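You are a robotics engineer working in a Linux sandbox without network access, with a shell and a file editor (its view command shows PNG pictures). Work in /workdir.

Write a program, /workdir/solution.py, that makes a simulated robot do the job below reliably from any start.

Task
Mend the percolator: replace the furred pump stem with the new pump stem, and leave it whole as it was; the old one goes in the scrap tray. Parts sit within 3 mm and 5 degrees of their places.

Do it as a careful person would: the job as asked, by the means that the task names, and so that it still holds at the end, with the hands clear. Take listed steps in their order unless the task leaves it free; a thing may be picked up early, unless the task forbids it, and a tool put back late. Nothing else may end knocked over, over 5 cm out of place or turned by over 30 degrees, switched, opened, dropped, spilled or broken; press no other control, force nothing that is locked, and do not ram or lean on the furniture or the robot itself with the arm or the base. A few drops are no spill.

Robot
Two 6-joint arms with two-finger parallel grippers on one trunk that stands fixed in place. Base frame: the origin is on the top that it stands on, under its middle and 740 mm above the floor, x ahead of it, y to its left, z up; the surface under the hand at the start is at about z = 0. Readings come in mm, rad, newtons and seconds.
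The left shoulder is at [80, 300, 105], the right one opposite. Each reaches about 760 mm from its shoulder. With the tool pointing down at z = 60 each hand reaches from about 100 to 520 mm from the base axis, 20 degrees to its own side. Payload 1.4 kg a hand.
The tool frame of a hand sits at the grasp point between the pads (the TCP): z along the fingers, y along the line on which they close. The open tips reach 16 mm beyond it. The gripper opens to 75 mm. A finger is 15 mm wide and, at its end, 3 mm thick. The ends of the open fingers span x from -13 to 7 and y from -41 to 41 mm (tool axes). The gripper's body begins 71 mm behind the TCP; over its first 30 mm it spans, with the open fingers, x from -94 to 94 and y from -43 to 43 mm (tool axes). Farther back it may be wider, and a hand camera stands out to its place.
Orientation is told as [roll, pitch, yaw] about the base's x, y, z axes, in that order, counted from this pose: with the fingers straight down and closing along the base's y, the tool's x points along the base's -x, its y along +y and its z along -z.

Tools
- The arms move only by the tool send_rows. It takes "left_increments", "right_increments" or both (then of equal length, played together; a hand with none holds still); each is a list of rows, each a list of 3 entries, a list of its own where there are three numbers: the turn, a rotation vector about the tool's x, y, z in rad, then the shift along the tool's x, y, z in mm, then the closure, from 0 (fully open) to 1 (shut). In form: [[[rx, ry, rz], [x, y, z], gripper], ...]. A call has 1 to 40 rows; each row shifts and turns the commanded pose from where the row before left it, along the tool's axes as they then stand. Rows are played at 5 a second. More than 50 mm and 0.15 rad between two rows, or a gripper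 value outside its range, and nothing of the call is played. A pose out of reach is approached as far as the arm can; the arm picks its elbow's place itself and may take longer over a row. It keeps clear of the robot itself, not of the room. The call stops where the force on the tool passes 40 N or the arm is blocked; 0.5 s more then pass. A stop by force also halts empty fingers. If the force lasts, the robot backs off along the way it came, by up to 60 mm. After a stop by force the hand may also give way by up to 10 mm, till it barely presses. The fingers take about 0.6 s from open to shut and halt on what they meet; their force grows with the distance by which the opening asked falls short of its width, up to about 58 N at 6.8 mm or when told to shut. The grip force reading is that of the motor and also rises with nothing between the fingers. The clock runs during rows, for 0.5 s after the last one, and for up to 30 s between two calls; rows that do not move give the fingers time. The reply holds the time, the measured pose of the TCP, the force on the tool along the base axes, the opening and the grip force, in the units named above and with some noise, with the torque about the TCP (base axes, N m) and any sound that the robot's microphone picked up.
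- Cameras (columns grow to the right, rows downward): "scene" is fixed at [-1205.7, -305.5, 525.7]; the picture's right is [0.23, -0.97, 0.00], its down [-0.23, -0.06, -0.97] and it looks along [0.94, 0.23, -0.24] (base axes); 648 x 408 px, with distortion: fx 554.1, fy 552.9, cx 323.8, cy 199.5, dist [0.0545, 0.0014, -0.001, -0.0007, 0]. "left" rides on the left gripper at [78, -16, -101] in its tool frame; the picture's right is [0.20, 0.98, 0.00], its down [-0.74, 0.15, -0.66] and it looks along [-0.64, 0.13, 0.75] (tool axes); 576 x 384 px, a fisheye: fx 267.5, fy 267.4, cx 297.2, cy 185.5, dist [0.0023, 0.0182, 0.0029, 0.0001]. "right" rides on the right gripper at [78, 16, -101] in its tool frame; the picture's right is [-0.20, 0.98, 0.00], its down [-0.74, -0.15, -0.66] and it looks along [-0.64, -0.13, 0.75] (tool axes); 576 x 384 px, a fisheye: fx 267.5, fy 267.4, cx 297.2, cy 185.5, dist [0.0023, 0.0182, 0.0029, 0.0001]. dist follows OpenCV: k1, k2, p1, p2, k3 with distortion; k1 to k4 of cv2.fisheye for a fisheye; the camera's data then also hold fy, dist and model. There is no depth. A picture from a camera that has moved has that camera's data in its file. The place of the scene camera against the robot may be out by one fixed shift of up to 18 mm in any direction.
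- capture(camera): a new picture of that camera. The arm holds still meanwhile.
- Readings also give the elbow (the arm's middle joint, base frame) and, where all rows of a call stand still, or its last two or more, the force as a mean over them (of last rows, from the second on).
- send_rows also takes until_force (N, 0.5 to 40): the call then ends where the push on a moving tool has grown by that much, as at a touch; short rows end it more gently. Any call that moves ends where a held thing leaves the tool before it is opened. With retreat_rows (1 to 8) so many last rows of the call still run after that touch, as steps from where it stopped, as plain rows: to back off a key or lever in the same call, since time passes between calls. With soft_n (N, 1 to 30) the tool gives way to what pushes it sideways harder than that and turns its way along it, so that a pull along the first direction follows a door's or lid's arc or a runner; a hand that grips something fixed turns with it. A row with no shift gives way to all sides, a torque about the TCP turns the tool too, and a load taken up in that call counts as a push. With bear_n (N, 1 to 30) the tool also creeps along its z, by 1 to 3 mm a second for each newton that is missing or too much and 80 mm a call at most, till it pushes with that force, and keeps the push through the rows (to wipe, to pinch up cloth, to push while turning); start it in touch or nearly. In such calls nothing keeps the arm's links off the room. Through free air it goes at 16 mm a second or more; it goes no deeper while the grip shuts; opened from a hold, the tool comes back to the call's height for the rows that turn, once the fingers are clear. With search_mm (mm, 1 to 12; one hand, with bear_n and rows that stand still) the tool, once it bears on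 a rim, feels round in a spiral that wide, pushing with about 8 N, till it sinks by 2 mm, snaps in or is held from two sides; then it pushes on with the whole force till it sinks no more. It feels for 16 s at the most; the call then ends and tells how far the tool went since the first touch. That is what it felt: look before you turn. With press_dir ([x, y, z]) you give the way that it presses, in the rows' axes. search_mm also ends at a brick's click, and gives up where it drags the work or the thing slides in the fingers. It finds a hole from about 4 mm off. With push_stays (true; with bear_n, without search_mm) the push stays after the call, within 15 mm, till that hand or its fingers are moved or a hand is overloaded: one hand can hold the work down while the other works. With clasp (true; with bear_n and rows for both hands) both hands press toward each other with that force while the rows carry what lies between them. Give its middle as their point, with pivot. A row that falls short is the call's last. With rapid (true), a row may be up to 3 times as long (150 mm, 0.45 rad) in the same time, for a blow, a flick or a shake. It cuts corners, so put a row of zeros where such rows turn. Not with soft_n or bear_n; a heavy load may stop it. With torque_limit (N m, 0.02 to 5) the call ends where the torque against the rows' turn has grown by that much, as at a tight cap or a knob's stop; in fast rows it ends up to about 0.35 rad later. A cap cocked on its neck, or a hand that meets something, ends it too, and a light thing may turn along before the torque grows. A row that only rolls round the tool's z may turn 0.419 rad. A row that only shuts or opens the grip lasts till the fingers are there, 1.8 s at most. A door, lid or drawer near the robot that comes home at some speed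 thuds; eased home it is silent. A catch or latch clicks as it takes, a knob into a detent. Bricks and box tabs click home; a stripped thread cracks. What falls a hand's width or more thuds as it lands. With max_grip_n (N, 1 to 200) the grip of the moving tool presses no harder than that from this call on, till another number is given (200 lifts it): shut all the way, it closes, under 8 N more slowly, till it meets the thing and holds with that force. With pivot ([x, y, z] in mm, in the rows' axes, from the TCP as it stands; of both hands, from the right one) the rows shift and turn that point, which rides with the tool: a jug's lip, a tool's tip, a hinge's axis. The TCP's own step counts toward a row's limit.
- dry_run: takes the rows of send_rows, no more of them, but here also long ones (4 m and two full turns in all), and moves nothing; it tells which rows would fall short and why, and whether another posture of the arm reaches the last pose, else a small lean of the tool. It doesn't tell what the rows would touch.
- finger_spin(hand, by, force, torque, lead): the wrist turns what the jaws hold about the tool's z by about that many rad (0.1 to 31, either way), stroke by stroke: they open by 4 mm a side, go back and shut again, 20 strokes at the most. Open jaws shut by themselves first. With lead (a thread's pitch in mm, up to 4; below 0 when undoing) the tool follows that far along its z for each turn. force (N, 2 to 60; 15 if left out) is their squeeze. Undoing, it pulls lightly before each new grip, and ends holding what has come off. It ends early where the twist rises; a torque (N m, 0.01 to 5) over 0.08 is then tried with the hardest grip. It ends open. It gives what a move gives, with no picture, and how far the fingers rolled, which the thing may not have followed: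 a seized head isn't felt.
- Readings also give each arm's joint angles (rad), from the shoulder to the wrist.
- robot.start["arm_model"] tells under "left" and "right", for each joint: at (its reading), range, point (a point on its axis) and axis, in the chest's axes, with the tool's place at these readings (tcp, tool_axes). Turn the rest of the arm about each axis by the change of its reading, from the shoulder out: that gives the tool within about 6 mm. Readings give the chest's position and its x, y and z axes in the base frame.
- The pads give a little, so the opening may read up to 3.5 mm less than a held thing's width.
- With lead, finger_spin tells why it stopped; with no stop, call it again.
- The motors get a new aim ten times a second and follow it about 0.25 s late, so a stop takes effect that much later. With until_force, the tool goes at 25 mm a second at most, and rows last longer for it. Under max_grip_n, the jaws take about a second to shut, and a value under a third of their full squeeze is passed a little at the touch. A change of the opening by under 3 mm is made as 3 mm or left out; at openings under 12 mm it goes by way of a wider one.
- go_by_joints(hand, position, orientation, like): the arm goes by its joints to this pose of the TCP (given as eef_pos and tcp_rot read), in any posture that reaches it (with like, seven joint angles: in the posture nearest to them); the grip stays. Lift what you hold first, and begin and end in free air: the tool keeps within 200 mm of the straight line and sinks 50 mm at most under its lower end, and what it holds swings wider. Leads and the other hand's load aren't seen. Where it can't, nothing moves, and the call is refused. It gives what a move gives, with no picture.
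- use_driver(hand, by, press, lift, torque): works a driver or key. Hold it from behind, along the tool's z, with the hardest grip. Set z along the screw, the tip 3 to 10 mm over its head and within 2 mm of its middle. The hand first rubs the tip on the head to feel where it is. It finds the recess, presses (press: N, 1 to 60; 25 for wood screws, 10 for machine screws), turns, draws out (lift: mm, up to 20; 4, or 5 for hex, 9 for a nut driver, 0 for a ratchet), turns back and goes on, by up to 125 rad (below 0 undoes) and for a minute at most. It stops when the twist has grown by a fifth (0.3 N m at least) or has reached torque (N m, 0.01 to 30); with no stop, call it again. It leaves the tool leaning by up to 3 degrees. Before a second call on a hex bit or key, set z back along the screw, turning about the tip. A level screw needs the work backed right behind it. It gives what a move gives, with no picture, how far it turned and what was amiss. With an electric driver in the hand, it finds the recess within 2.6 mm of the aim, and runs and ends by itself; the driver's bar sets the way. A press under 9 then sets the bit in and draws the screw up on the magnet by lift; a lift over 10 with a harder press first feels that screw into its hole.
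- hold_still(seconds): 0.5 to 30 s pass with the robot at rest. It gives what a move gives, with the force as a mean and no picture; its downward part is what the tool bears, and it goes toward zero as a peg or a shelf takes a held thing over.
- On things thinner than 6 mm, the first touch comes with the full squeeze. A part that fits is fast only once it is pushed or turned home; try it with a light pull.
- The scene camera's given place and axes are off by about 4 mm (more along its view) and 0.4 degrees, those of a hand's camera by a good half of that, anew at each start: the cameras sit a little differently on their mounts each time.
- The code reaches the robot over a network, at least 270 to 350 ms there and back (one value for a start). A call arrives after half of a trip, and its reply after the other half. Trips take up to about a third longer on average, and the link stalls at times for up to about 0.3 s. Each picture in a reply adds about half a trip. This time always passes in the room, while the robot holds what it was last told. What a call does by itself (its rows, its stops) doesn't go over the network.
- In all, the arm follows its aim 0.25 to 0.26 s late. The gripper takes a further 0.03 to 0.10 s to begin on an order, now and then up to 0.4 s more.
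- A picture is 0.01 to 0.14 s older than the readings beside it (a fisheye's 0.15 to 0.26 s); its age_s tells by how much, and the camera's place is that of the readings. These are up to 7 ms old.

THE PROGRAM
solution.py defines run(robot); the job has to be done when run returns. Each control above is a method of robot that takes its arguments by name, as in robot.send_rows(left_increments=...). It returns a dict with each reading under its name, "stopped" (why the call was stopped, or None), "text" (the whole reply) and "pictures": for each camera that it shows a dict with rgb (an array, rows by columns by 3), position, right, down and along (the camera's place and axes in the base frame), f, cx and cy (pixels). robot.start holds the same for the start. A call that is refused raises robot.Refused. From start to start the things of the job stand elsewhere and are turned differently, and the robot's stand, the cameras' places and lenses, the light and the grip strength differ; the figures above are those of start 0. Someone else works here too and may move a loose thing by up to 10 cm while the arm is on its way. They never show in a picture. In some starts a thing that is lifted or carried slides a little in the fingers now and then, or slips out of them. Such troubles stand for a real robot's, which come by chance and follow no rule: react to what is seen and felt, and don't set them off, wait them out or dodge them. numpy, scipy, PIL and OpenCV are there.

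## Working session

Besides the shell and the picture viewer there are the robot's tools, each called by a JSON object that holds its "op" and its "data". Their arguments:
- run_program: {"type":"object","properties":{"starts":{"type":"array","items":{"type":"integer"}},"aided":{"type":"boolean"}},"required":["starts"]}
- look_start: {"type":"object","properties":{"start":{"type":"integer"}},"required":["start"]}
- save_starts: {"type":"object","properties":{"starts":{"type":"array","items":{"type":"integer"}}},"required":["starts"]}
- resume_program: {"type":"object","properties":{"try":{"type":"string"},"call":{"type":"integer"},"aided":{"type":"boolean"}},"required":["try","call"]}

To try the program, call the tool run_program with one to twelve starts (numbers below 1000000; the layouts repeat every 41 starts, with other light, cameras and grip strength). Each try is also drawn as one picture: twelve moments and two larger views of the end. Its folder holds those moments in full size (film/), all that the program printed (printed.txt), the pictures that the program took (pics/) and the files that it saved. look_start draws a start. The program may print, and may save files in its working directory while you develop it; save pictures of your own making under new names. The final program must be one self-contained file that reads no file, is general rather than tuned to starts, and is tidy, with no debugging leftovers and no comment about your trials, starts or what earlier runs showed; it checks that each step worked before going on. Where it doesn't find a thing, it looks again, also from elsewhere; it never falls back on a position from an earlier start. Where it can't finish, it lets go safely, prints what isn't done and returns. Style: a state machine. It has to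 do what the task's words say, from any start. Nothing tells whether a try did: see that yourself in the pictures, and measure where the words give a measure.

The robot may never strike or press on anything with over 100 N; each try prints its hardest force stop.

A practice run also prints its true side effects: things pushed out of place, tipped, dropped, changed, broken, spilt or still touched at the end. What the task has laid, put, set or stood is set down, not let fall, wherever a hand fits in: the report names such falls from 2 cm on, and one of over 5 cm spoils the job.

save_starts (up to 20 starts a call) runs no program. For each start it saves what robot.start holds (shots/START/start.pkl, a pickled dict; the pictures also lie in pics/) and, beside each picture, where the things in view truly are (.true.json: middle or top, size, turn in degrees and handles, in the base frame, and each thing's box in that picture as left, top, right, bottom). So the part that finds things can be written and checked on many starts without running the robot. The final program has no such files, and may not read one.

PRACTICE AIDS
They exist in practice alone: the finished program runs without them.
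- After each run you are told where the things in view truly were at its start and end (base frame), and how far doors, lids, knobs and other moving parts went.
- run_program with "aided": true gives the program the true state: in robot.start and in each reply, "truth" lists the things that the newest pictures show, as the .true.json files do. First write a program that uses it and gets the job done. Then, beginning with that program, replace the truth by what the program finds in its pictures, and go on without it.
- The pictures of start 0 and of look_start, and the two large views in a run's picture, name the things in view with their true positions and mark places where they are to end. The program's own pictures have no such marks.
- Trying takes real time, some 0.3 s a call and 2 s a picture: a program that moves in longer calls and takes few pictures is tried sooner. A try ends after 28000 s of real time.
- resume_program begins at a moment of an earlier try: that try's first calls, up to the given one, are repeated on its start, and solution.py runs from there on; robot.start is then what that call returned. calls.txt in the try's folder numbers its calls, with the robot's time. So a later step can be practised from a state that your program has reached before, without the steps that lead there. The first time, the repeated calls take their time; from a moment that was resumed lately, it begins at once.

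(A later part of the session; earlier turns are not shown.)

```bash
cd /workdir && cat src/55_plan.py src/40_room.py devjob.py
```

```text
class Move:
    """An arm's errand: a part goes onto a host, or to a spot on the table or in the tray.

    The hand keeps its pitch; the swings turn it from straight outward where it takes and gives the part.
    """

    def __init__(self, arm, part, pitch, take_swing, give_swing=0.0, host=None, spot=None):
        self.arm, self.part, self.host, self.spot = arm, part, host, spot
        self.pitch, self.take_swing, self.give_swing = pitch, take_swing, give_swing
        self.brace = None  # where the other hand holds the pot meanwhile

    def grasp(self, base):
        return self.part.grasp(base, self.arm.outward(base) + self.take_swing, self.pitch)


class Planner:
    """Chooses the next move, and how to make it with the most room."""

    PITCHES = np.arange(10, 71, 5)
    SWINGS = np.radians([0, -15, 15, -30, 30, -45, 45, -60, 60])
    LEAST_EASE = 6.0
    HANDY = 12.0

    def __init__(self, bench):
        self.bench = bench

    def lift(self, part, base, host):
        """How far a part at base has to rise to be clear of its host."""
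        bench = self.bench
        if host is None:
            return 35.0
        return max(bench.top(host.root, bench.with_riders(part)) + 12 - base[2], 35.0)

    def ways(self, arm, part, base, host):
        """For each pitch, the merit of the best swing of a hand on the part at base, and that swing."""
        bench = self.bench
        near = [] if host is None else bench.with_riders(host.root)
        space = bench.space(arm, part.opening, near, bench.with_riders(part), other_pose=bench.other(arm).rest)
        lift = self.lift(part, base, host) * UP
        grasps = [part.grasp(base, arm.outward(base) + swing, pitch) for pitch in self.PITCHES for swing in self.SWINGS]
        ease = space.ease([[grasp, grasp.shifted(lift / 2), grasp.shifted(1.1 * lift + 10 * UP)] for grasp in grasps])
        ease = ease.reshape(len(self.PITCHES), -1)
        usable = (ease > self.LEAST_EASE) & (self.PITCHES[:, None] <= (70 if host is None else 50))
        merit = np.where(usable, ease - 8 * np.abs(self.SWINGS), -np.inf)
        return merit.max(axis=1) - 0.15 * np.abs(self.PITCHES - part.pitch), self.SWINGS[merit.argmax(axis=1)]

    def direct(self, part, host=None, spot=None):
        """The best move of a part onto its host or to a spot, or None."""
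        base = spot if host is None else host.pose.p + part.seat * UP
        moves = []
        for arm in self.bench.arms:
            (take, take_swing), (give, give_swing) = (self.ways(arm, part, part.pose.p, part.host),
                                                      self.ways(arm, part, base, host))
            i = np.argmax(take + give)
            moves.append((take[i] + give[i], Move(arm, part, self.PITCHES[i], take_swing[i], give_swing[i], host, spot)))
        merit, move = max(moves, key=lambda entry: entry[0])
        return move if merit > -np.inf else None

    def handiness(self, arm, part, spots):
        """How easily the arm works on the part at each of these spots."""
        bench = self.bench
        holds = [(part, 0), (part, 40)] + [(bench.spring, 55), (bench.spring, 170)] * (part.shape is STEM)
        space = bench.space(arm, 75.0, gone=bench.with_riders(part), other_pose=bench.other(arm).rest)
        return space.ease([[held.grasp(spot + z * UP, arm.outward(spot), held.pitch) for held, z in holds]
                           for spot in spots])

    def to_table(self, part, user, wish, carriers, taken=None):
        """The best move of a part to a spot near wish that is handy for the arm user, or None.

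        taken is the move that the part is already held for.
        """
        bench, moves = self.bench, []
        spots = bench.free_spots(part, user)
        if not len(spots):
            return None
        handiness = self.handiness(user, part, spots)
        worth = handiness - 20 * (handiness < self.HANDY) - 0.04 * np.linalg.norm(spots - wish, axis=1)
        for arm in carriers:
            if taken is None:
                take, swings = self.ways(arm, part, part.pose.p, part.host)
            else:
                take, swings = np.where(self.PITCHES == taken.pitch, 0, -np.inf), 0 * self.PITCHES
            space = bench.space(arm, part.opening, gone=bench.with_riders(part), other_pose=bench.other(arm).rest)
            for i in np.argsort(-take)[:min(5, np.isfinite(take).sum())]:
                grasps = [part.grasp(spot, arm.outward(spot), self.PITCHES[i]) for spot in spots]
                ease = space.ease([[grasp, grasp.shifted(50 * UP)] for grasp in grasps])
                merit = np.where(ease > self.LEAST_EASE, take[i] + ease + worth, -np.inf)
                moves.append((merit.max(), Move(arm, part, self.PITCHES[i], swings[i], spot=spots[merit.argmax()])))
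        merit, move = max(moves, key=lambda entry: entry[0], default=(-np.inf, None))
        return move if merit > -np.inf else None

    def worker(self):
        """The arm that best reaches into the pot."""
        bench = self.bench
        base = bench.pot.pose.p + bench.old.seat * UP
        return max(bench.arms, key=lambda arm: self.ways(arm, bench.old, base, bench.pot)[0].max()
                   - 8 * np.dot(heading(bench.handle_bearing), unit(arm.base - base)))

    def aside(self, part, users, carriers=None, taken=None):
        """A move that puts a part on the table: stems towards the tray, the rest out of the way."""
        for user in users:
            wish = at_height(self.bench.tray.p, 0) if part.shape is STEM else user.spot(-40, 280, 0)
            move = self.to_table(part, user, wish, carriers or self.bench.arms, taken)
            if move is not None:
                return move
        raise Trouble(f"there is no way to put the {part.name} aside")

    def again(self, move):
        """The move anew with its part in the hand: onto the host if that can still be reached, else aside."""
        merits, swings = self.ways(move.arm, move.part, move.host.pose.p + move.part.seat * UP, move.host)
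        same = self.PITCHES == move.pitch
        if merits[same] == -np.inf:
            return self.aside(move.part, [move.arm], [move.arm], move)
        move.give_swing = swings[same][0]
        return move

    def opening(self, users):
        """A move that takes the lid off, and leaves the other hand room on the handle."""
        bench = self.bench
        for arm in users:
            try:
                move = self.aside(bench.lid, users, [arm])
                move.brace = self.handle_grasp(bench.other(arm), move.grasp(bench.lid.pose.p))
                return move
            except Trouble:
                continue
        raise Trouble("there is no room for one hand on the lid and one on the handle")

    def next_move(self):
        """The next move of the job, or None when it is done."""
        bench = self.bench
        worker = self.worker()
        users = [worker, bench.other(worker)]
        waiting = [(part, host) for part, host in bench.assembly if part.host is not host or part.astray]
        if waiting and bench.lid.host is bench.pot:
            return self.opening(users)
        if bench.old.host is bench.pot:
            return self.aside(next(part for part in (bench.spreader, bench.basket, bench.old) if part.host), users)
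        for part, host in waiting:
            if part is bench.spring:
                for stem in (part.root, host.root):
                    if stem.shape is STEM and stem.shifts < 1 and self.handiness(worker, stem, [stem.pose.p]) < self.HANDY:
                        stem.shifts += 1
                        return self.aside(stem, users)
            return self.direct(part, host) or self.aside(part if part.root is bench.pot else part.root, users)
        if not bench.in_tray(bench.old):
            users.sort(key=lambda arm: length(arm.base - bench.tray.p))
            return self.direct(bench.old, spot=at_height(bench.tray.p, TRAY_FLOOR)) or self.aside(bench.old, users)
        return None

    def handle_grasp(self, arm, other_pose):
        """The arm's best pose on the pot's handle, while the other arm is at other_pose."""
        bench = self.bench
        other = bench.other(arm)
        space = Space(arm, HANDLE_OPENING, other, other_pose, bench.obstacles(handle=False), bench.bar_points(HANDLE))
        grasps, costs = [], []
        for z, pitch, swing in itertools.product((75, 90), range(20, 71, 10), range(-90, 91, 15)):
            axes = pointing(bench.handle_bearing + np.pi + np.radians(swing), pitch)
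            grasps.append(Pose(bench.pot.pose.p + 97.5 * heading(bench.handle_bearing) + z * UP - 5 * axes[:, 2], axes))
            costs.append(0.08 * abs(swing) + 0.05 * abs(pitch - 50))
        ease = space.ease([[grasp, grasp.shifted(-45 * grasp.R[:, 2])] for grasp in grasps])
        if ease.max() < 3:
            raise Trouble("there is no room for a hand on the pot's handle")
        return grasps[np.argmax(np.where(ease >= 3, ease - costs, -np.inf))]
def surface_points(profile, spacing=6.0):
    """Points on the surface that a line of (radius, height) corners sweeps round the z axis."""
    points = []
    for a, b in zip(profile, profile[1:]):
        for r, z in np.linspace(a, b, int(np.hypot(b[0] - a[0], b[1] - a[1]) / spacing) + 2):
            angles = np.linspace(0, 2 * np.pi, int(2 * np.pi * r / spacing) + 1, endpoint=False)
            points.append(np.stack([r * np.cos(angles), r * np.sin(angles), np.full(len(angles), z)], axis=1))
    return np.concatenate(points)


def arm_balls(arm, q, width):
    """Middles (for each row of joint angles) and radii of balls that cover an arm, the fingers first."""
    p, R, joints, _ = arm.chain.frames(q)
    fingers = [FINGER_BALLS * [1, side, 1, 1] + [0, side * width / 2, 0, 0] for side in (-1, 1)]
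    hand = np.concatenate(fingers + [HAND_BALLS])
    shares = np.linspace(0, 1, 7)[:, None]
    links = [joints[:, j, None] + shares * (joints[:, j + 1] - joints[:, j])[:, None] for j in (1, 2)]
    middles = np.concatenate([p[:, None] + hand[:, :3] @ R.transpose(0, 2, 1), joints[:, 4:5], *links], axis=1)
    return middles + arm.chain.shift, np.concatenate([hand[:, 3], np.full(15, 38.0)])


class Space:
    """Tells how freely an arm, and what it holds, passes between the things round it."""

    WIDE = 25.0  # mm of clearance that need no bettering

    def __init__(self, arm, width, other, other_pose, points, near=(), held=None):
        """points are obstacles; near are those that the fingers and the held thing may touch."""
        self.arm, self.width, self.held = arm, width, held
        self.far_tree = cKDTree(points)
        self.near_tree = cKDTree(near) if len(near) else None
        q = other.chain.solve([other_pose])[0]
        middles, self.other_radii = arm_balls(other, q + other.chain.slack(q), other.width)
        self.other_middles = middles[0]

    def margins(self, poses):
        """The clearance in mm and the room of the joints in rad at each pose."""
        chain = self.arm.chain
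        q, room = chain.solve(poses)
        middles, radii = arm_balls(self.arm, q + chain.slack(q), self.width)
        body = np.arange(len(radii)) >= 2 * len(FINGER_BALLS)
        clear = self.gaps(self.far_tree, middles, radii)
        clear = np.minimum(clear, (middles[:, body, 2] - radii[body]).min(axis=1))
        if self.near_tree is not None:
            clear = np.minimum(clear, self.gaps(self.near_tree, middles[:, body], radii[body]))
        camera = 2 * len(FINGER_BALLS) + len(HAND_BALLS) - 1
        own = np.linalg.norm(middles[:, camera, None] - middles[:, -14:], axis=2).min(axis=1) - radii[camera] - 38
        clear = np.minimum(clear, own + 6)
        if self.held is not None:
            points = np.array([pose.to_world(self.held) for pose in poses])
            clear = np.minimum(clear, self.gaps(self.far_tree, points, np.zeros(len(self.held))))
            middles = np.concatenate([middles, points[:, ::4]], axis=1)
            radii = np.concatenate([radii, np.full(len(self.held[::4]), 5.0)])
        apart = np.linalg.norm(middles[:, :, None] - self.other_middles, axis=3) - radii[:, None] - self.other_radii
        return np.minimum(clear, apart.min(axis=(1, 2)) - 8), room

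    @staticmethod
    def gaps(tree, middles, radii):
        return (np.minimum(tree.query(middles, distance_upper_bound=80)[0], 80) - radii).min(axis=1)

    def ease(self, choices):
        """For each list of poses, the least clearance, lessened where a joint is near its end."""
        clear, room = self.margins([pose for poses in choices for pose in poses])
        ease = np.minimum(np.minimum(clear, self.WIDE), np.where(room > 0.03, room * 150, -50))
        return np.array([part.min() for part in np.split(ease, np.cumsum([len(c) for c in choices])[:-1])])

    def arc(self, a, b):
        """Poses from a to b, swinging round the arm's base."""
        base = self.arm.base
        angles = [self.arm.outward(a.p), self.arm.outward(b.p)]
        ends = [Pose(turn([0, 0, -angle]) @ (end.p - base), turn([0, 0, -angle]) @ end.R)
                for angle, end in zip(angles, (a, b))]
        way = length(ends[1].p - ends[0].p) + abs(angles[1] - angles[0]) * max(ends[0].p[0], ends[1].p[0])
        count = int(max(1, np.ceil(way / 22), np.ceil(a.angle_to(b) / 0.1)))
        return [Pose(base, turn([0, 0, angles[0] + share * (angles[1] - angles[0])])) * ends[0].towards(ends[1], share)
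                for share in np.arange(1, count) / count] + [b]

    def detours(self, start, goal):
        """Corners of ways from start to goal."""
        yield [goal]
        lowest = max(start.p[2], goal.p[2])
        for z in [lowest] + [z for z in range(80, 380, 30) if z > lowest + 10]:
            tops = [Pose(at_height(end.p, z), end.R) for end in (start, goal)]
            yield [*tops, goal]
            yield [Pose(at_height(start.p, z), goal.R if self.held is None else start.R), goal]
            for radius in (190, 250, 320, 400):
                moved = []
                for top in tops:
                    angle = self.arm.outward(top.p)
                    swing = bearing(-top.R[:, 0] * [1, 1, 0] + top.R[:, 2] * [1, 1, 0])
                    axes = pointing(angle, max(20, z / 8)) if self.held is None else turn([0, 0, angle - swing]) @ top.R
                    moved.append(Pose(at_height(self.arm.base + radius * heading(angle), z), axes))
                yield [*moved, goal]
                yield [tops[0], *moved, tops[1], goal]
                yield [tops[0].towards(start, 0.6), *moved, tops[1].towards(goal, 0.6), goal]

    def route(self, start, goal):
        """Poses along the shortest way that is clear, or else along the clearest."""
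        def way_length(corners):
            return sum(length(b.p - a.p) + 40 * a.angle_to(b) for a, b in zip([start] + corners, corners))

        at_ends = np.minimum(self.margins([start, goal])[0], self.WIDE) - 2
        best, best_lack = None, np.inf
        for corners in sorted(self.detours(start, goal), key=way_length):
            poses = [pose for a, b in zip([start] + corners, corners) for pose in self.arc(a, b)]
            clear, room = self.margins(poses)
            places = np.array([pose.p for pose in poses])
            from_ends = np.linalg.norm(places[:, None] - [start.p, goal.p], axis=2)
            wanted = np.minimum((at_ends + 0.15 * from_ends).min(axis=1), self.WIDE - 3)
            lack = np.max(wanted - clear)
            if room.min() > 0.02 and np.all(clear > np.minimum(wanted, 6)) and lack < best_lack:
                best, best_lack = poses, lack
                if lack <= 0:
                    break
        if best is None:
            raise Trouble(f"the {self.arm.side} arm has no clear way")
        return best


def box_points(pose, size, spacing=10.0):
    """Points on the top of a box that stands at pose."""
    x, y = np.meshgrid(span(size[0] / 2, spacing), span(size[1] / 2, spacing))
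    return pose.to_world(np.stack([x.ravel(), y.ravel(), np.full(x.size, size[2])], axis=1))
"""dev only: runs the Job with logs, picture dumps and checkpoints. conf.json: {"ck":path,"stop":n}"""
import harness,core,functools,sys,traceback
from harness import *
KEY={'pot':'percolator pot','lid':'percolator lid','spreader plate':'spreader','basket':'grounds','spring':'spring','furred stem':'furred','new stem':'new pump'}
W=None;J=None
def true_base(name):
    try: t=W.truth(KEY[name])
    except IndexError: return None
    p=np.array([*t['centre'][:2],t['foot_top_z'][0]],float)
    if name=='pot': p-=6*heading(np.radians(t['yaw']))
    return p
def nearest(shape,pose):
    c=[(n,true_base(n)) for n in KEY if {'pot':POT,'lid':LID,'spreader plate':SPREADER,'basket':BASKET,'spring':SPRING}.get(n,STEM) is shape]
    c=[(n,p) for n,p in c if p is not None]
    if not c: return '?',''
    n,p=min(c,key=lambda e:length(e[1]-pose.p)); return n,f"err {pose.p-p} tilt {W.truth(KEY[n])['tilt']}"
SH={id(v):k for k,v in vars(core).items() if isinstance(v,Shape)}
depth=[0]
def spy(name):
    f=getattr(core,name)
    def g(shape,*a,**k):
        depth[0]+=1
        try: r=f(shape,*a,**k)
        finally: depth[0]-=1
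        if not depth[0]:
            n,e=nearest(shape,r[0]); W.log(f'   {name[:8]} {SH[id(shape)]} {r[0].p} lean {np.degrees(r[0].R[:2,2])} q {r[1]:.2f} {e}')
            with open('fits.pkl','ab') as o: pickle.dump((W.last,name,SH[id(shape)],r[0],r[1]),o)
        return r
    setattr(core,name,g)
for n in('fit_standing','fit_held','search_standing'): spy(n)
_fh=core.find_handle
def fh(*a):
    r=_fh(*a)
    try: W.log(f"   handle {np.degrees(r[0]):.1f} dark {r[1]:.2f} err {np.degrees(wrap(r[0]-np.radians(W.truth('percolator pot')['yaw']))):.1f}")
    except IndexError: pass
    return r
core.find_handle=fh
_look=Arm.look
def look(a):
    p=_look(a); W.last=W.n
    if J.pictures or a.chain.offsets.any(): dump(p,str(W.n))
    return p
Arm.look=look
_play=Arm.play
def play(a,*x,**k):
    try: return _play(a,*x,**k)
    finally:
        e=np.degrees(a.command.angle_to(a.read_pose))
        if e>1.3 or length(a.lag)>6: W.log(f'   ?? command off {e:.1f} deg, lag {a.lag}')
Arm.play=play
_feel=Arm.feel
def feel(a,*x,**k):
    r=_feel(a,*x,**k)
    if r: W.log(f'   feel short {r:.1f}')
    return r
Arm.feel=feel
def run(robot):
    global W,J
    conf=json.load(open('/workdir/conf.json'))
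    if conf.get('ck'):
        W,(J,state)=restore(robot,'/workdir/'+conf['ck'])
        fresh=Bench(J.arms)
        for p,f in zip(J.bench.parts,fresh.parts): p.__dict__.update({k:v for k,v in f.__dict__.items() if k not in('host','place','shifts','lying','astray') or k not in p.__dict__})
        for o,f in((J,Job.__new__(Job)),): pass
        state=conf.get('state',state)
    else: W=Wrap(robot); J=Job(W); state='survey'
    count=[0]
    for name in STATES:
        def wrapped(self,f=getattr(Job,name),name=name):
            m=self.move
            if name in('choose','align','recover'):
                if name=='choose':
                    for i,p in enumerate(self.pictures): dump(p,f's{p.arm.side[0]}{i%10}')
                    self.pictures=[]; count[0]+=1
                save(W,(self,name),f'{W.n}'); W.pt()
                if count[0]>conf.get('stop',99): return None
            W.log(f'== {name} call {W.n}',*([m.arm.side,m.part.name,'->',m.host.name if m.host else m.spot,'pitch',m.pitch,'swings',np.degrees([m.take_swing,m.give_swing])] if m and name in('approach','reach_handle') else []))
            try: return f(self)
            except Exception as e: W.log('!! ',name,repr(e)); raise
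        wrapped.__name__=name; setattr(Job,name,wrapped)
    try: J.run(getattr(J,state))
    except SystemExit: pass
    W.pt()
    if 'truth' in robot.start and conf.get('final',1):
        W.log('END',W.n,W.t)
STATES=[n for n in 'survey locate look_round choose reach_handle take_handle approach grasp lift set_down align find_host seek seat release check recover give_up finish'.split() if hasattr(Job,n)]
```

```bash
cd /workdir && for s in 2 3; do echo "--- $s"; grep -nE "^== (approach|reach_handle|recover|find_host)|!!|heard" runs/024_start$s/log.txt | head -30; done
```

```text
--- 2
53:== reach_handle call 44 left lid -> [257.8 491.1   0. ] pitch 25 swings [0. 0.]
79:63 send l 6 {'until_force': 25} t 126.9 [280.7, 59.4, 204.8] F [0.0, 0.0, -0.6] w 28.1 35.8 heard: pop
102:== approach call 75 left spreader plate -> [395.5 478.5   0. ] pitch 30 swings [0. 0.]
134:== approach call 92 left basket -> [334.3 319.3   0. ] pitch 30 swings [0. 0.]
167:== approach call 110 left furred stem -> [417.1 170.1   0. ] pitch 35 swings [0. 0.]
202:== approach call 129 right new stem -> [151.9 -68.6   0. ] pitch 20 swings [0. 0.]
235:== approach call 147 left spring -> new stem pitch 35 swings [0. 0.]
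285:== approach call 179 left new stem -> pot pitch 35 swings [0. 0.]
331:== approach call 205 left basket -> new stem pitch 30 swings [0. 0.]
379:== approach call 232 left spreader plate -> new stem pitch 30 swings [0. 0.]
426:== approach call 258 left lid -> pot pitch 25 swings [0. 0.]
464:284 send l 7 {'until_force': 22} t 578.4 [278.9, 61.9, 164.6] F [-2.6, 3.7, 18.7] w 28.1 38.0 heard: snap
478:== find_host call 289
504:!!  find_host Trouble("the pot isn't to be seen")
507:== recover call 304
511:!!  set_down Trouble("the left arm didn't get through")
514:== recover call 305
518:!!  set_down Trouble("the left arm didn't get through")
521:== recover call 306
525:!!  set_down Trouble("the left arm didn't get through")
528:== recover call 307
532:!!  set_down Trouble("the left arm didn't get through")
535:== recover call 308
539:!!  set_down Trouble("the left arm didn't get through")
542:== recover call 309
546:!!  set_down Trouble("the left arm didn't get through")
549:== recover call 310
553:!!  set_down Trouble("the left arm didn't get through")
556:== recover call 311
560:!!  set_down Trouble("the left arm didn't get through")
--- 3
53:== reach_handle call 44 left lid -> [257.9 491.    0. ] pitch 25 swings [0. 0.]
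76:60 send l 6 {'until_force': 25} t 128.3 [309.2, 134.9, 195.6] F [0.2, 0.7, -1.0] w 28.1 35.4 heard: pop
99:== approach call 72 left spreader plate -> [395.6 478.4   0. ] pitch 30 swings [0. 0.]
132:== approach call 90 left basket -> [334.4 319.2   0. ] pitch 30 swings [0. 0.]
166:== approach call 109 left furred stem -> [202.5 -52.3   0. ] pitch 35 swings [0. 0.]
199:== approach call 126 right spring -> new stem pitch 35 swings [0. 0.]
248:== approach call 157 left new stem -> pot pitch 35 swings [0. 0.]
298:== approach call 187 left basket -> new stem pitch 30 swings [0. 0.]
344:== approach call 212 left spreader plate -> new stem pitch 30 swings [0. 0.]
392:== approach call 239 left lid -> pot pitch 25 swings [0. 0.]
429:264 send l 7 {'until_force': 22} t 549.3 [306.8, 135.3, 156.6] F [-4.5, 3.5, 18.5] w 28.1 35.4 heard: snap
443:== find_host call 269
476:== find_host call 286
515:== find_host call 306
550:== find_host call 324
581:== find_host call 340
602:!!  find_host Trouble('the left arm has no clear way')
605:== recover call 354
609:!!  set_down Trouble("the left arm didn't get through")
612:== recover call 355
616:!!  set_down Trouble("the left arm didn't get through")
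619:== recover call 356
623:!!  set_down Trouble("the left arm didn't get through")
626:== recover call 357
630:!!  set_down Trouble("the left arm didn't get through")
633:== recover call 358
637:!!  set_down Trouble("the left arm didn't get through")
640:== recover call 359
644:!!  set_down Trouble("the left arm didn't get through")
647:== recover call 360
```

View /workdir/runs/024_start2/film.png

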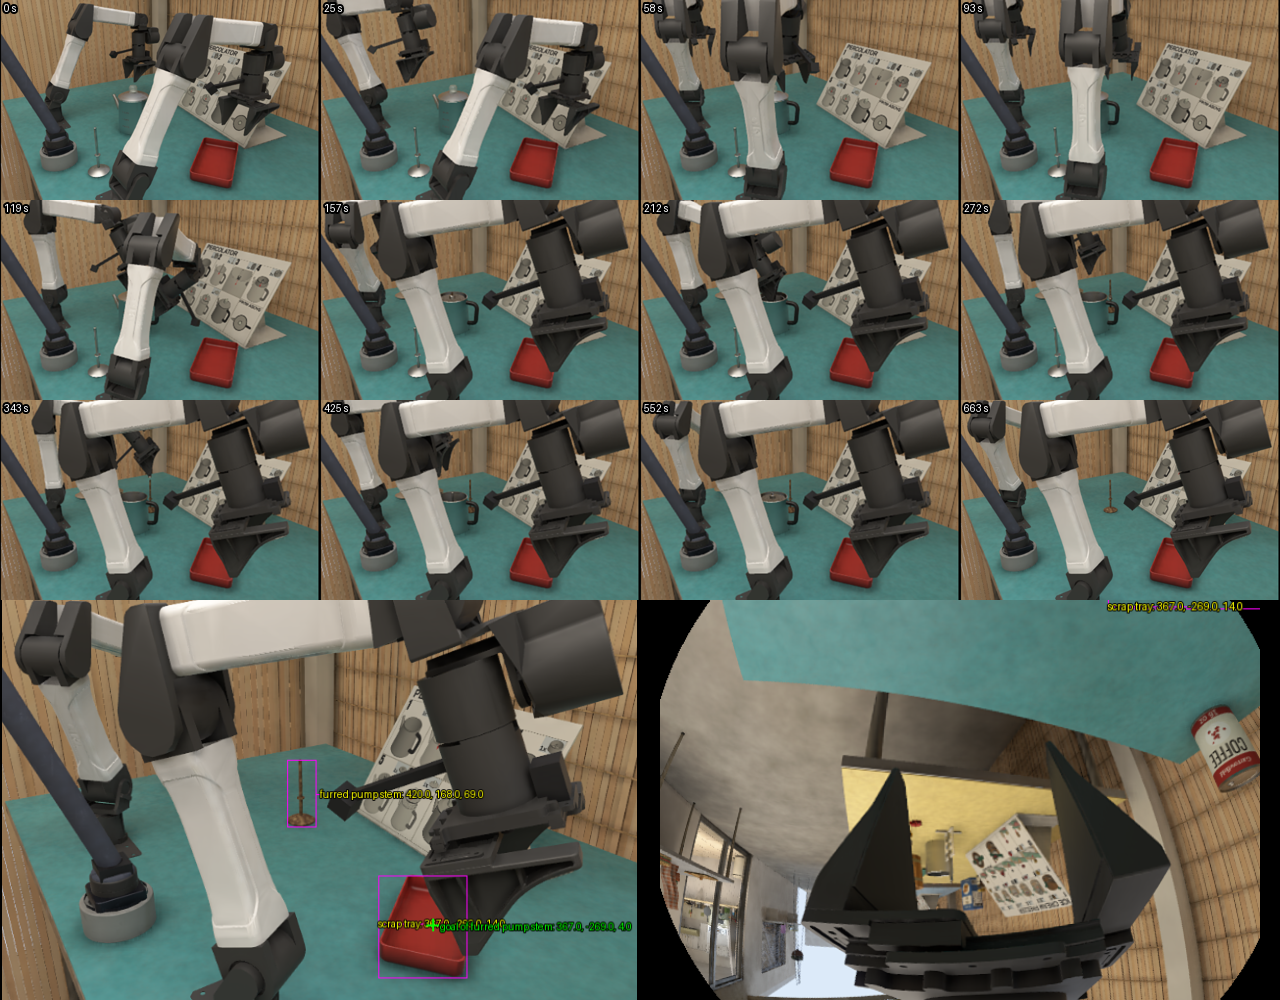

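```bash
cd /workdir && sed -n 445,482p runs/024_start2/log.txt | cut -c1-260; echo; sed -n 415,445p runs/024_start3/log.txt | cut -c1-260; for r in 024_start13 024_start26 024_start22 024_start30 023_start0 023_start6 023_start8; do echo $r; grep -B3 -A3 "heard: snap" runs/$r/log.txt | cut -c1-200; done
```

```text
CHECKPOINT 271 call 271
   T percopot [286.0, 61.0] [0.0, 125.0] t0 | newstem [283.0, 67.0] [4.0, 141.0] t0 | percolid [259.0, 492.0] [33.0, 81.0] t0 | scraptray [367.0, -269.0] [0.0, 28.0] t0 | spreaplat [284.0, 68.0] [115.0, 130.0] t0 | furrestem [420.0, 168.0] [0.0, 137.0] t0 | gr
== align call 271
272 send l 24  t 558.3 [331.3, 157.3, 213.6] F [-0.5, -0.2, -1.7] w 28.1 37.8
273 capture left
274 send l 10  t 561.7 [180.9, 19.6, 215.9] F [-0.8, 0.7, -2.1] w 28.1 36.9
275 capture left
   fit_held LID [186.1  27.5 167. ] lean [ 0.  -0.3] q 0.84 err [0.1 3.5 3. ] tilt 1
   fit_stan POT [277.5  67.    0.9] lean [1.4 1.3] q 0.63 err [-5.6  0.8  0.9] tilt 0
== seat call 275
276 send l 11  t 565.5 [279.2, 64.3, 203.5] F [-0.2, 0.3, -0.8] w 28.1 37.6
277 send l 1  t 566.5 [279.3, 63.5, 204.9] F [-0.6, 0.5, 0.1] w 28.1 37.8
278 send l 3 {'until_force': 5} t 568.0 [278.4, 64.3, 196.0] F [1.0, -0.6, 0.0] w 28.1 37.7
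279 send l 1  t 569.0 [278.0, 63.3, 196.3] F [0.3, -0.4, -0.8] w 28.1 37.8
280 send l 1  t 570.1 [278.0, 63.3, 196.3] F [-0.7, 0.6, -0.7] w 28.1 37.5
281 send l 1  t 571.1 [279.6, 63.9, 195.9] F [0.5, -1.3, -0.1] w 28.1 37.8
282 send l 1  t 572.2 [279.3, 63.7, 196.1] F [0.4, 0.8, -0.1] w 28.1 37.6
283 send l 18 {'until_force': 3} t 576.2 [280.0, 63.0, 169.9] F [-0.1, 0.3, 1.4] w 28.1 37.6 stopped in row 16 (left hand): TOUCH
   feel short 8.0
284 send l 7 {'until_force': 22} t 578.4 [278.9, 61.9, 164.6] F [-2.6, 3.7, 18.7] w 28.1 38.0 heard: snap
285 send l 9  t 581.1 [276.8, 65.1, 203.4] F [-1.5, 0.4, -5.9] w 28.1 37.6
   ?? command off 1.8 deg, lag [ 0.9 -4.9  1.1]
CHECKPOINT 285 call 285
   T percopot [279.0, 67.0] [30.0, 165.0] t3 | newstem [278.0, 73.0] [37.0, 178.0] t3 | percolid [279.0, 69.0] [151.0, 204.0] t3 | scraptray [367.0, -269.0] [0.0, 28.0] t0 | spreaplat [280.0, 71.0] [147.0, 168.0] t3 | furrestem [420.0, 168.0] [0.0, 137.0] t0 |
== align call 285
286 send l 6  t 583.2 [322.9, 156.7, 216.2] F [0.8, -1.2, -4.0] w 28.1 37.6
   ?? command off 1.8 deg, lag [ 0.9 -4.9  1.1]
287 capture left
288 send l 10  t 586.7 [179.0, 21.4, 215.5] F [-0.6, 1.1, -6.0] w 28.1 37.8
   ?? command off 2.0 deg, lag [ 2.8 -6.1  1.7]
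289 capture left
   fit_held LID [182.7  31.8 167.3] lean [ 2.3 -2.1] q 0.85 err [-0.3  3.8  5.3] tilt 3
   fit_stan POT [278.4  53.7   1.2] lean [ 0.4 -0.5] q 0.07 err [ 97.2  22.4 -38.8] tilt 3
== find_host call 289
290 send l 33  t 594.9 [161.2, 492.3, 229.8] F [0.8, -0.3, -5.6] w 28.1 37.6
   ?? command off 1.1 deg, lag [ 1.8 -6.6  2.7]
291 send r 40  t 603.9 [317.5, -29.8, 226.6] F [-0.6, -1.0, -1.3] w 75.0 0.0
292 send r 5  t 605.8 [257.9, 40.6, 226.8] F [1.3, -0.3, -0.2] w 75.0 0.0

254 capture left
255 send l 10  t 533.5 [217.3, 76.2, 209.4] F [-0.5, -0.1, -0.5] w 28.1 35.6
256 capture left
   fit_held LID [219.4  78.  164.7] lean [-0.1  0.2] q 0.83 err [ 2.4  4.  -2.3] tilt 0
   fit_stan POT [305.3 138.   -2. ] lean [ 0.8 -0.1] q 0.78 err [-3.7  3.5 -2. ] tilt 0
== seat call 256
257 send l 11  t 537.3 [303.9, 139.1, 196.3] F [-0.9, -0.2, -1.4] w 28.1 35.6
258 send l 1  t 538.4 [304.9, 136.7, 196.9] F [-1.2, 1.1, -2.0] w 28.1 35.6
259 send l 3 {'until_force': 5} t 539.9 [305.5, 136.0, 188.9] F [0.4, -0.4, -0.2] w 28.1 35.3
260 send l 1  t 540.9 [304.8, 137.0, 189.3] F [0.0, 0.5, -0.5] w 28.1 35.6
261 send l 1  t 541.9 [304.6, 137.2, 188.6] F [0.0, -0.7, -0.3] w 28.1 35.7
262 send l 1  t 543.0 [305.5, 136.9, 188.5] F [-0.6, -0.3, -0.1] w 28.1 35.1
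263 send l 18 {'until_force': 3} t 547.1 [306.7, 136.5, 161.6] F [1.0, 0.8, -0.5] w 28.1 35.9 stopped in row 16 (left hand): TOUCH
   feel short 7.5
264 send l 7 {'until_force': 22} t 549.3 [306.8, 135.3, 156.6] F [-4.5, 3.5, 18.5] w 28.1 35.4 heard: snap
265 send l 9  t 552.0 [302.5, 138.8, 194.8] F [-0.9, 0.9, -5.5] w 28.1 35.3
   ?? command off 1.3 deg, lag [ 2.  -1.6  0.6]
CHECKPOINT 265 call 265
   T percopot [303.0, 136.0] [29.0, 165.0] t3 | newstem [300.0, 140.0] [37.0, 177.0] t3 | percolid [303.0, 138.0] [150.0, 204.0] t3 | scraptray [311.0, -226.0] [0.0, 28.0] t0 | spreaplat [302.0, 140.0] [147.0, 167.0] t3 | furrestem [203.0, -54.0] [0.0, 137.0] 
== align call 265
266 send l 6  t 554.2 [328.6, 237.9, 208.5] F [-0.1, -0.2, -6.0] w 28.1 35.9
   ?? command off 1.6 deg, lag [ 2.  -1.6  0.6]
267 capture left
268 send l 10  t 557.7 [218.1, 79.2, 208.1] F [-1.0, 1.3, -5.4] w 28.1 35.8
   ?? command off 1.6 deg, lag [ 2.7 -1.5  1.5]
269 capture left
   fit_held LID [218.5  82.5 163.7] lean [ 2.9 -1.9] q 0.83 err [1.5 4.5 0.7] tilt 3
   fit_stan POT [300.7 141.6  -2.1] lean [-0.3 -0.1] q 0.09 err [ 86.6  60.  -43.1] tilt 3
== find_host call 269
270 send l 28  t 565.0 [172.5, 489.7, 224.9] F [1.0, -0.4, -3.7] w 28.1 35.7
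271 send r 40  t 574.0 [412.7, -127.0, 219.9] F [-0.8, -0.6, -0.6] w 74.9 0.1
024_start13
345 send l 1  t 698.1 [183.7, 158.0, 187.8] F [-0.4, -0.8, -0.1] w 28.1 34.3
346 send l 18 {'until_force': 3} t 702.0 [184.2, 158.2, 163.8] F [-0.4, 1.5, 1.0] w 28.1 34.0 stopped in row 15 (left hand): TOUCH
   feel short 10.5
347 send l 9 {'until_force': 22} t 704.4 [185.0, 157.9, 160.9] F [-1.7, 2.3, 4.4] w 28.1 34.7 heard: snap stopped in row 8 (left hand): TOUCH
   feel short 13.6
== release call 347
348 send l 2  t 705.9 [185.2, 158.7, 159.8] F [-0.4, 0.6, -0.3] w 53.0 0.1
024_start26
268 send l 1  t 547.9 [348.7, 104.1, 194.6] F [0.3, 0.3, -0.7] w 28.6 32.8
269 send l 18 {'until_force': 3} t 551.6 [349.7, 103.3, 169.8] F [0.7, 0.4, 0.1] w 28.6 33.3 stopped in row 15 (left hand): TOUCH
   feel short 9.7
270 send l 8 {'until_force': 22} t 554.5 [350.0, 102.0, 167.1] F [-1.7, 2.4, 2.6] w 28.6 32.9 heard: snap stopped in row 8 (left hand): TOUCH
   feel short 12.8
== release call 270
271 send l 2  t 555.9 [351.4, 102.1, 165.5] F [-1.3, 0.1, -1.0] w 52.5 0.0
024_start22
254 send l 1  t 544.0 [160.1, 72.1, 191.3] F [0.4, -0.1, -0.6] w 28.1 34.3
255 send l 18 {'until_force': 3} t 547.8 [160.4, 71.9, 168.6] F [-0.6, 0.0, 0.4] w 28.1 33.9 stopped in row 14 (left hand): TOUCH
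   feel short 11.1
256 send l 9 {'until_force': 22} t 550.4 [161.3, 70.8, 167.1] F [-1.4, 2.8, 6.7] w 28.1 34.2 heard: snap stopped in row 8 (left hand): TOUCH
   feel short 15.4
== release call 256
257 send l 2  t 551.9 [161.3, 70.2, 164.3] F [-0.8, -0.1, 0.0] w 52.9 0.1
024_start30
286 send l 1  t 597.2 [269.2, 51.3, 197.1] F [-0.2, 0.1, -0.6] w 28.3 38.8
287 send l 18 {'until_force': 3} t 601.2 [269.5, 50.1, 170.2] F [-1.0, -0.6, 0.2] w 28.3 38.9 stopped in row 16 (left hand): TOUCH
   feel short 7.3
288 send l 7 {'until_force': 22} t 603.7 [269.5, 49.5, 168.8] F [-0.9, 2.5, 3.4] w 28.3 38.7 heard: snap stopped in row 7 (left hand): TOUCH
   feel short 11.6
== release call 288
289 send l 2  t 605.1 [271.1, 48.3, 167.2] F [-1.3, 1.3, 0.7] w 53.4 0.1
023_start0
317 send l 1  t 714.4 [393.7, 175.9, 187.3] F [0.9, 0.9, -0.3] w 28.5 33.9
318 send l 18 {'until_force': 3} t 718.1 [393.1, 176.2, 163.8] F [-0.9, 0.8, -0.4] w 28.5 34.5 stopped in row 14 (left hand): TOUCH
   feel short 10.8
319 send l 9 {'until_force': 22} t 720.9 [394.1, 176.2, 161.5] F [-2.8, 0.6, 2.4] w 28.5 34.3 heard: snap stopped in row 9 (left hand): TOUCH
   feel short 14.3
== release call 319
320 send l 2  t 722.3 [394.0, 176.6, 160.3] F [-1.4, -0.9, -0.2] w 52.5 0.0
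023_start6
248 send l 1  t 504.2 [315.4, 145.7, 192.9] F [0.9, 0.4, 0.7] w 28.5 32.5
249 send l 18 {'until_force': 3} t 508.0 [316.2, 146.2, 168.2] F [-0.1, 0.8, 1.0] w 28.5 32.5 stopped in row 15 (left hand): TOUCH
   feel short 10.3
250 send l 9 {'until_force': 22} t 510.9 [315.5, 145.0, 166.1] F [-4.9, 2.2, 9.1] w 28.5 32.4 heard: snap stopped in row 9 (left hand): TOUCH
   feel short 13.9
== release call 250
251 send l 2  t 512.3 [316.8, 144.6, 162.1] F [0.0, 1.2, -0.7] w 52.5 0.1
023_start8
276 send l 3 {'until_force': 5} t 611.8 [211.0, -22.0, 192.8] F [-0.1, -0.7, 0.1] w 28.4 40.2
277 send l 18 {'until_force': 3} t 615.8 [210.7, -21.6, 167.7] F [-0.5, 0.2, 0.5] w 28.4 39.8 stopped in row 15 (left hand): TOUCH
   feel short 9.7
278 send l 8 {'until_force': 22} t 618.5 [211.5, -21.1, 165.2] F [-1.1, 1.5, 1.4] w 28.4 40.2 heard: snap stopped in row 8 (left hand): TOUCH
   feel short 13.1
== release call 278
279 send l 2  t 620.0 [211.5, -23.3, 164.2] F [0.5, 1.8, -0.7] w 53.2 0.2
```

```bash
cd /workdir && grep -nE "^== (approach|reach_handle|recover|find_host)|!!|heard" runs/024_start13/log.txt | cut -c1-200; n=$(grep -n "!!  align" runs/024_start13/log.txt | cut -d: -f1); sed -n "$((n-22)),$((n+45))p" runs/024_start13/log.txt | cut -c1-420
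```

```text
53:== reach_handle call 44 left lid -> [257.9 491.1   0. ] pitch 25 swings [0. 0.]
75:59 send l 6 {'until_force': 25} t 123.8 [182.3, 161.0, 199.3] F [0.6, -0.5, -1.8] w 28.1 34.6 heard: pop
99:== approach call 72 left spreader plate -> [250.1 629.2   0. ] pitch 25 swings [0. 0.]
133:== approach call 91 right basket -> [272.5  28.2   0. ] pitch 35 swings [0. 0.]
168:== approach call 111 right furred stem -> [152.  -68.6   0. ] pitch 45 swings [0. 0.]
204:== approach call 131 right new stem -> [302.9 171.    0. ] pitch 35 swings [-30.   0.]
214:!!  grasp Moved("the new stem isn't where it was")
217:== recover call 137
222:== approach call 138 left spring -> new stem pitch 40 swings [ 15. -15.]
331:== approach call 211 left new stem -> pot pitch 50 swings [-15. -30.]
374:== approach call 234 right basket -> new stem pitch 35 swings [0. 0.]
462:== approach call 285 left spreader plate -> new stem pitch 30 swings [0. 0.]
482:!!  align Slipped('something slipped from the left hand')
485:== recover call 296
491:== approach call 298 left spreader plate -> new stem pitch 25 swings [45.  0.]
498:== approach call 300 left spreader plate -> new stem pitch 30 swings [0. 0.]
541:== approach call 322 left lid -> pot pitch 25 swings [0. 0.]
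578:347 send l 9 {'until_force': 22} t 704.4 [185.0, 157.9, 160.9] F [-1.7, 2.3, 4.4] w 28.1 34.7 heard: snap stopped in row 8 (left hand): TOUCH
591:== approach call 351 right furred stem -> [ 298. -204.    4.] pitch 30 swings [0. 0.]
   T percopot [181.0, 151.0] [0.0, 125.0] t0 | newstem [183.0, 158.0] [4.0, 141.0] t0 | percolid [259.0, 490.0] [0.0, 47.0] t0 | scraptray [300.0, -200.0] [0.0, 28.0] t0 | spreaplat [253.0, 630.0] [0.0, 15.0] t0 | furrestem [152.0, -64.0] [0.0, 137.0] t0 | grounbask [184.0, 157.0] [75.0, 115.0] t0 | baskespri [184.0, 157.0] [59.0, 75.0] t0
== choose call 285
== approach call 285 left spreader plate -> new stem pitch 30 swings [0. 0.]
286 send r 37  t 589.0 [165.6, -489.7, 220.3] F [-1.4, 0.1, -0.3] w 74.9 0.0
287 send l 5  t 591.2 [193.0, 557.5, 186.2] F [0.3, 0.6, 0.7] w 74.9 0.1
288 capture left
   search_s SPREADER [250.8 628.3   1.5] lean [0. 0.] q 0.87 err [-2.2 -1.7  1.5] tilt 0
== grasp call 288
289 send l 8  t 594.6 [246.4, 617.1, 60.5] F [-1.1, -0.2, 0.7] w 74.9 0.1
290 capture left
   fit_stan SPREADER [252.2 629.8  -1. ] lean [-0.2 -0.2] q 0.79 err [-0.8 -0.2 -1. ] tilt 0
291 send l 1  t 596.8 [245.1, 619.9, 55.1] F [-0.8, -1.7, 0.0] w 45.0 0.0
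292 send l 5 {'until_force': 5} t 598.9 [244.4, 620.0, 25.4] F [0.2, 0.0, 0.4] w 45.0 0.0
293 send l 4 {'max_grip_n': 25} t 601.7 [245.2, 620.9, 25.3] F [-0.3, -0.2, 1.7] w 19.5 21.9
== lift call 293
294 send l 6 {'until_force': 8} t 603.9 [244.0, 621.5, 58.2] F [0.1, -0.6, -0.6] w 19.5 22.3
295 capture left
   fit_held SPREADER [252.3 630.   31.5] lean [ 0.2 -0.2] q 0.77 err [-1.7  1.  -0.5] tilt 0
CHECKPOINT 295 call 295
   T percopot [181.0, 151.0] [0.0, 125.0] t0 | newstem [183.0, 158.0] [4.0, 141.0] t0 | percolid [259.0, 490.0] [0.0, 47.0] t0 | scraptray [300.0, -200.0] [0.0, 28.0] t0 | spreaplat [254.0, 629.0] [32.0, 48.0] t0 | furrestem [152.0, -64.0] [0.0, 137.0] t0 | grounbask [184.0, 157.0] [75.0, 115.0] t0 | baskespri [184.0, 157.0] [59.0, 75.0] t0
== align call 295
296 send l 32  t 606.4 [209.2, 562.0, 107.8] F [0.3, -0.3, -0.2] w 2.3 0.0 stopped in row 5 (left hand): the held thing left the tool; the commanded pose is now the measured one
!!  align Slipped('something slipped from the left hand')
CHECKPOINT 296 call 296
   T percopot [181.0, 151.0] [0.0, 125.0] t0 | newstem [183.0, 158.0] [4.0, 141.0] t0 | percolid [259.0, 490.0] [0.0, 47.0] t0 | scraptray [300.0, -200.0] [0.0, 28.0] t0 | spreaplat [233.0, 594.0] [0.0, 15.0] t0 | furrestem [152.0, -64.0] [0.0, 137.0] t0 | grounbask [184.0, 157.0] [75.0, 115.0] t0 | baskespri [184.0, 157.0] [59.0, 75.0] t0
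== recover call 296
297 send l 2  t 608.0 [209.2, 562.1, 107.9] F [-0.6, -0.1, -0.2] w 43.7 0.0
298 send l 7 {'until_force': 10} t 611.7 [208.5, 563.7, 175.9] F [0.9, 0.4, -0.1] w 43.7 0.1
CHECKPOINT 298 call 298
   T percopot [181.0, 151.0] [0.0, 125.0] t0 | newstem [183.0, 158.0] [4.0, 141.0] t0 | percolid [259.0, 490.0] [0.0, 47.0] t0 | scraptray [300.0, -200.0] [0.0, 28.0] t0 | spreaplat [233.0, 594.0] [0.0, 15.0] t0 | furrestem [152.0, -64.0] [0.0, 137.0] t0 | grounbask [184.0, 157.0] [75.0, 115.0] t0 | baskespri [184.0, 157.0] [59.0, 75.0] t0
== choose call 298
== approach call 298 left spreader plate -> new stem pitch 25 swings [45.  0.]
299 send l 5  t 614.2 [155.2, 497.3, 187.0] F [-0.7, 0.7, -0.2] w 74.9 0.0
300 capture left
   search_s SPREADER [230.  591.5   2.6] lean [0. 0.] q 0.87 err [-3.  -2.5  2.6] tilt 0
CHECKPOINT 300 call 300
   T percopot [181.0, 151.0] [0.0, 125.0] t0 | newstem [183.0, 158.0] [4.0, 141.0] t0 | percolid [259.0, 490.0] [0.0, 47.0] t0 | scraptray [300.0, -200.0] [0.0, 28.0] t0 | spreaplat [233.0, 594.0] [0.0, 15.0] t0 | furrestem [152.0, -64.0] [0.0, 137.0] t0 | grounbask [184.0, 157.0] [75.0, 115.0] t0 | baskespri [184.0, 157.0] [59.0, 75.0] t0
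== choose call 300
== approach call 300 left spreader plate -> new stem pitch 30 swings [0. 0.]
301 send l 2  t 617.0 [171.7, 521.8, 185.3] F [-1.3, -1.2, -0.9] w 74.9 0.1
302 capture left
   search_s SPREADER [231.3 591.8   2.1] lean [0. 0.] q 0.91 err [-1.7 -2.2  2.1] tilt 0
== grasp call 302
303 send l 8  t 620.4 [224.4, 581.7, 58.9] F [-0.3, 0.1, 0.6] w 74.9 0.1
304 capture left
   fit_stan SPREADER [232.1 593.4  -0.4] lean [-0.1 -0.3] q 0.82 err [-0.9 -0.6 -0.4] tilt 0
305 send l 1  t 622.6 [224.7, 583.5, 55.2] F [-0.3, -0.5, -1.1] w 53.6 0.2
306 send l 6 {'until_force': 5} t 624.7 [223.8, 584.3, 26.2] F [0.0, -1.0, 1.1] w 43.9 0.0
307 send l 1  t 625.7 [224.4, 583.6, 25.3] F [-0.7, 0.5, -0.3] w 43.9 0.0
308 send l 4 {'max_grip_n': 25} t 628.6 [224.2, 583.7, 25.4] F [0.1, -0.4, 1.1] w 19.5 21.3
== lift call 308
309 send l 6 {'until_force': 8} t 630.8 [225.0, 583.3, 59.1] F [-0.6, 0.0, 0.2] w 19.5 21.6
310 capture left
   fit_held SPREADER [233.9 592.6  32.6] lean [-0.  -0.3] q 0.78 err [-1.1 -0.4 -0.4] tilt 0
CHECKPOINT 310 call 310
   T percopot [181.0, 151.0] [0.0, 125.0] t0 | newstem [183.0, 158.0] [4.0, 141.0] t0 | percolid [259.0, 490.0] [0.0, 47.0] t0 | scraptray [300.0, -200.0] [0.0, 28.0] t0 | spreaplat [235.0, 593.0] [33.0, 48.0] t0 | furrestem [152.0, -64.0] [0.0, 137.0] t0 | grounbask [184.0, 157.0] [75.0, 115.0] t0 | baskespri [184.0, 157.0] [59.0, 75.0] t0
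== align call 310
311 send l 30  t 638.4 [229.2, 235.1, 191.8] F [0.3, 0.5, -0.1] w 19.5 20.7
312 capture left
313 send l 9  t 641.8 [95.7, 125.1, 193.5] F [0.8, -0.7, -0.5] w 19.5 21.0
314 capture left
   fit_held SPREADER [ 89.2 126.8 164.4] lean [ 2.5 -2.1] q 0.80 err [-5.8  3.8  5.4] tilt 4
   fit_stan POT [177.5 159.9  -1.3] lean [ 0.3 -0.2] q 0.70 err [-4.3  2.9 -1.3] tilt 0
   fit_stan STEM [175.9 159.    2.7] lean [0.6 0.3] q 0.39 err [-7.1  1.  -1.3] tilt 0
== seat call 314
315 send l 10  t 645.4 [181.9, 160.7, 181.5] F [-0.4, -0.5, 0.3] w 19.5 21.0
316 send l 3 {'until_force': 5} t 646.9 [182.7, 162.1, 172.5] F [0.2, -0.7, 0.5] w 19.5 21.0
317 send l 1  t 647.9 [181.9, 161.4, 172.6] F [0.3, 0.3, 0.3] w 19.5 21.0
```

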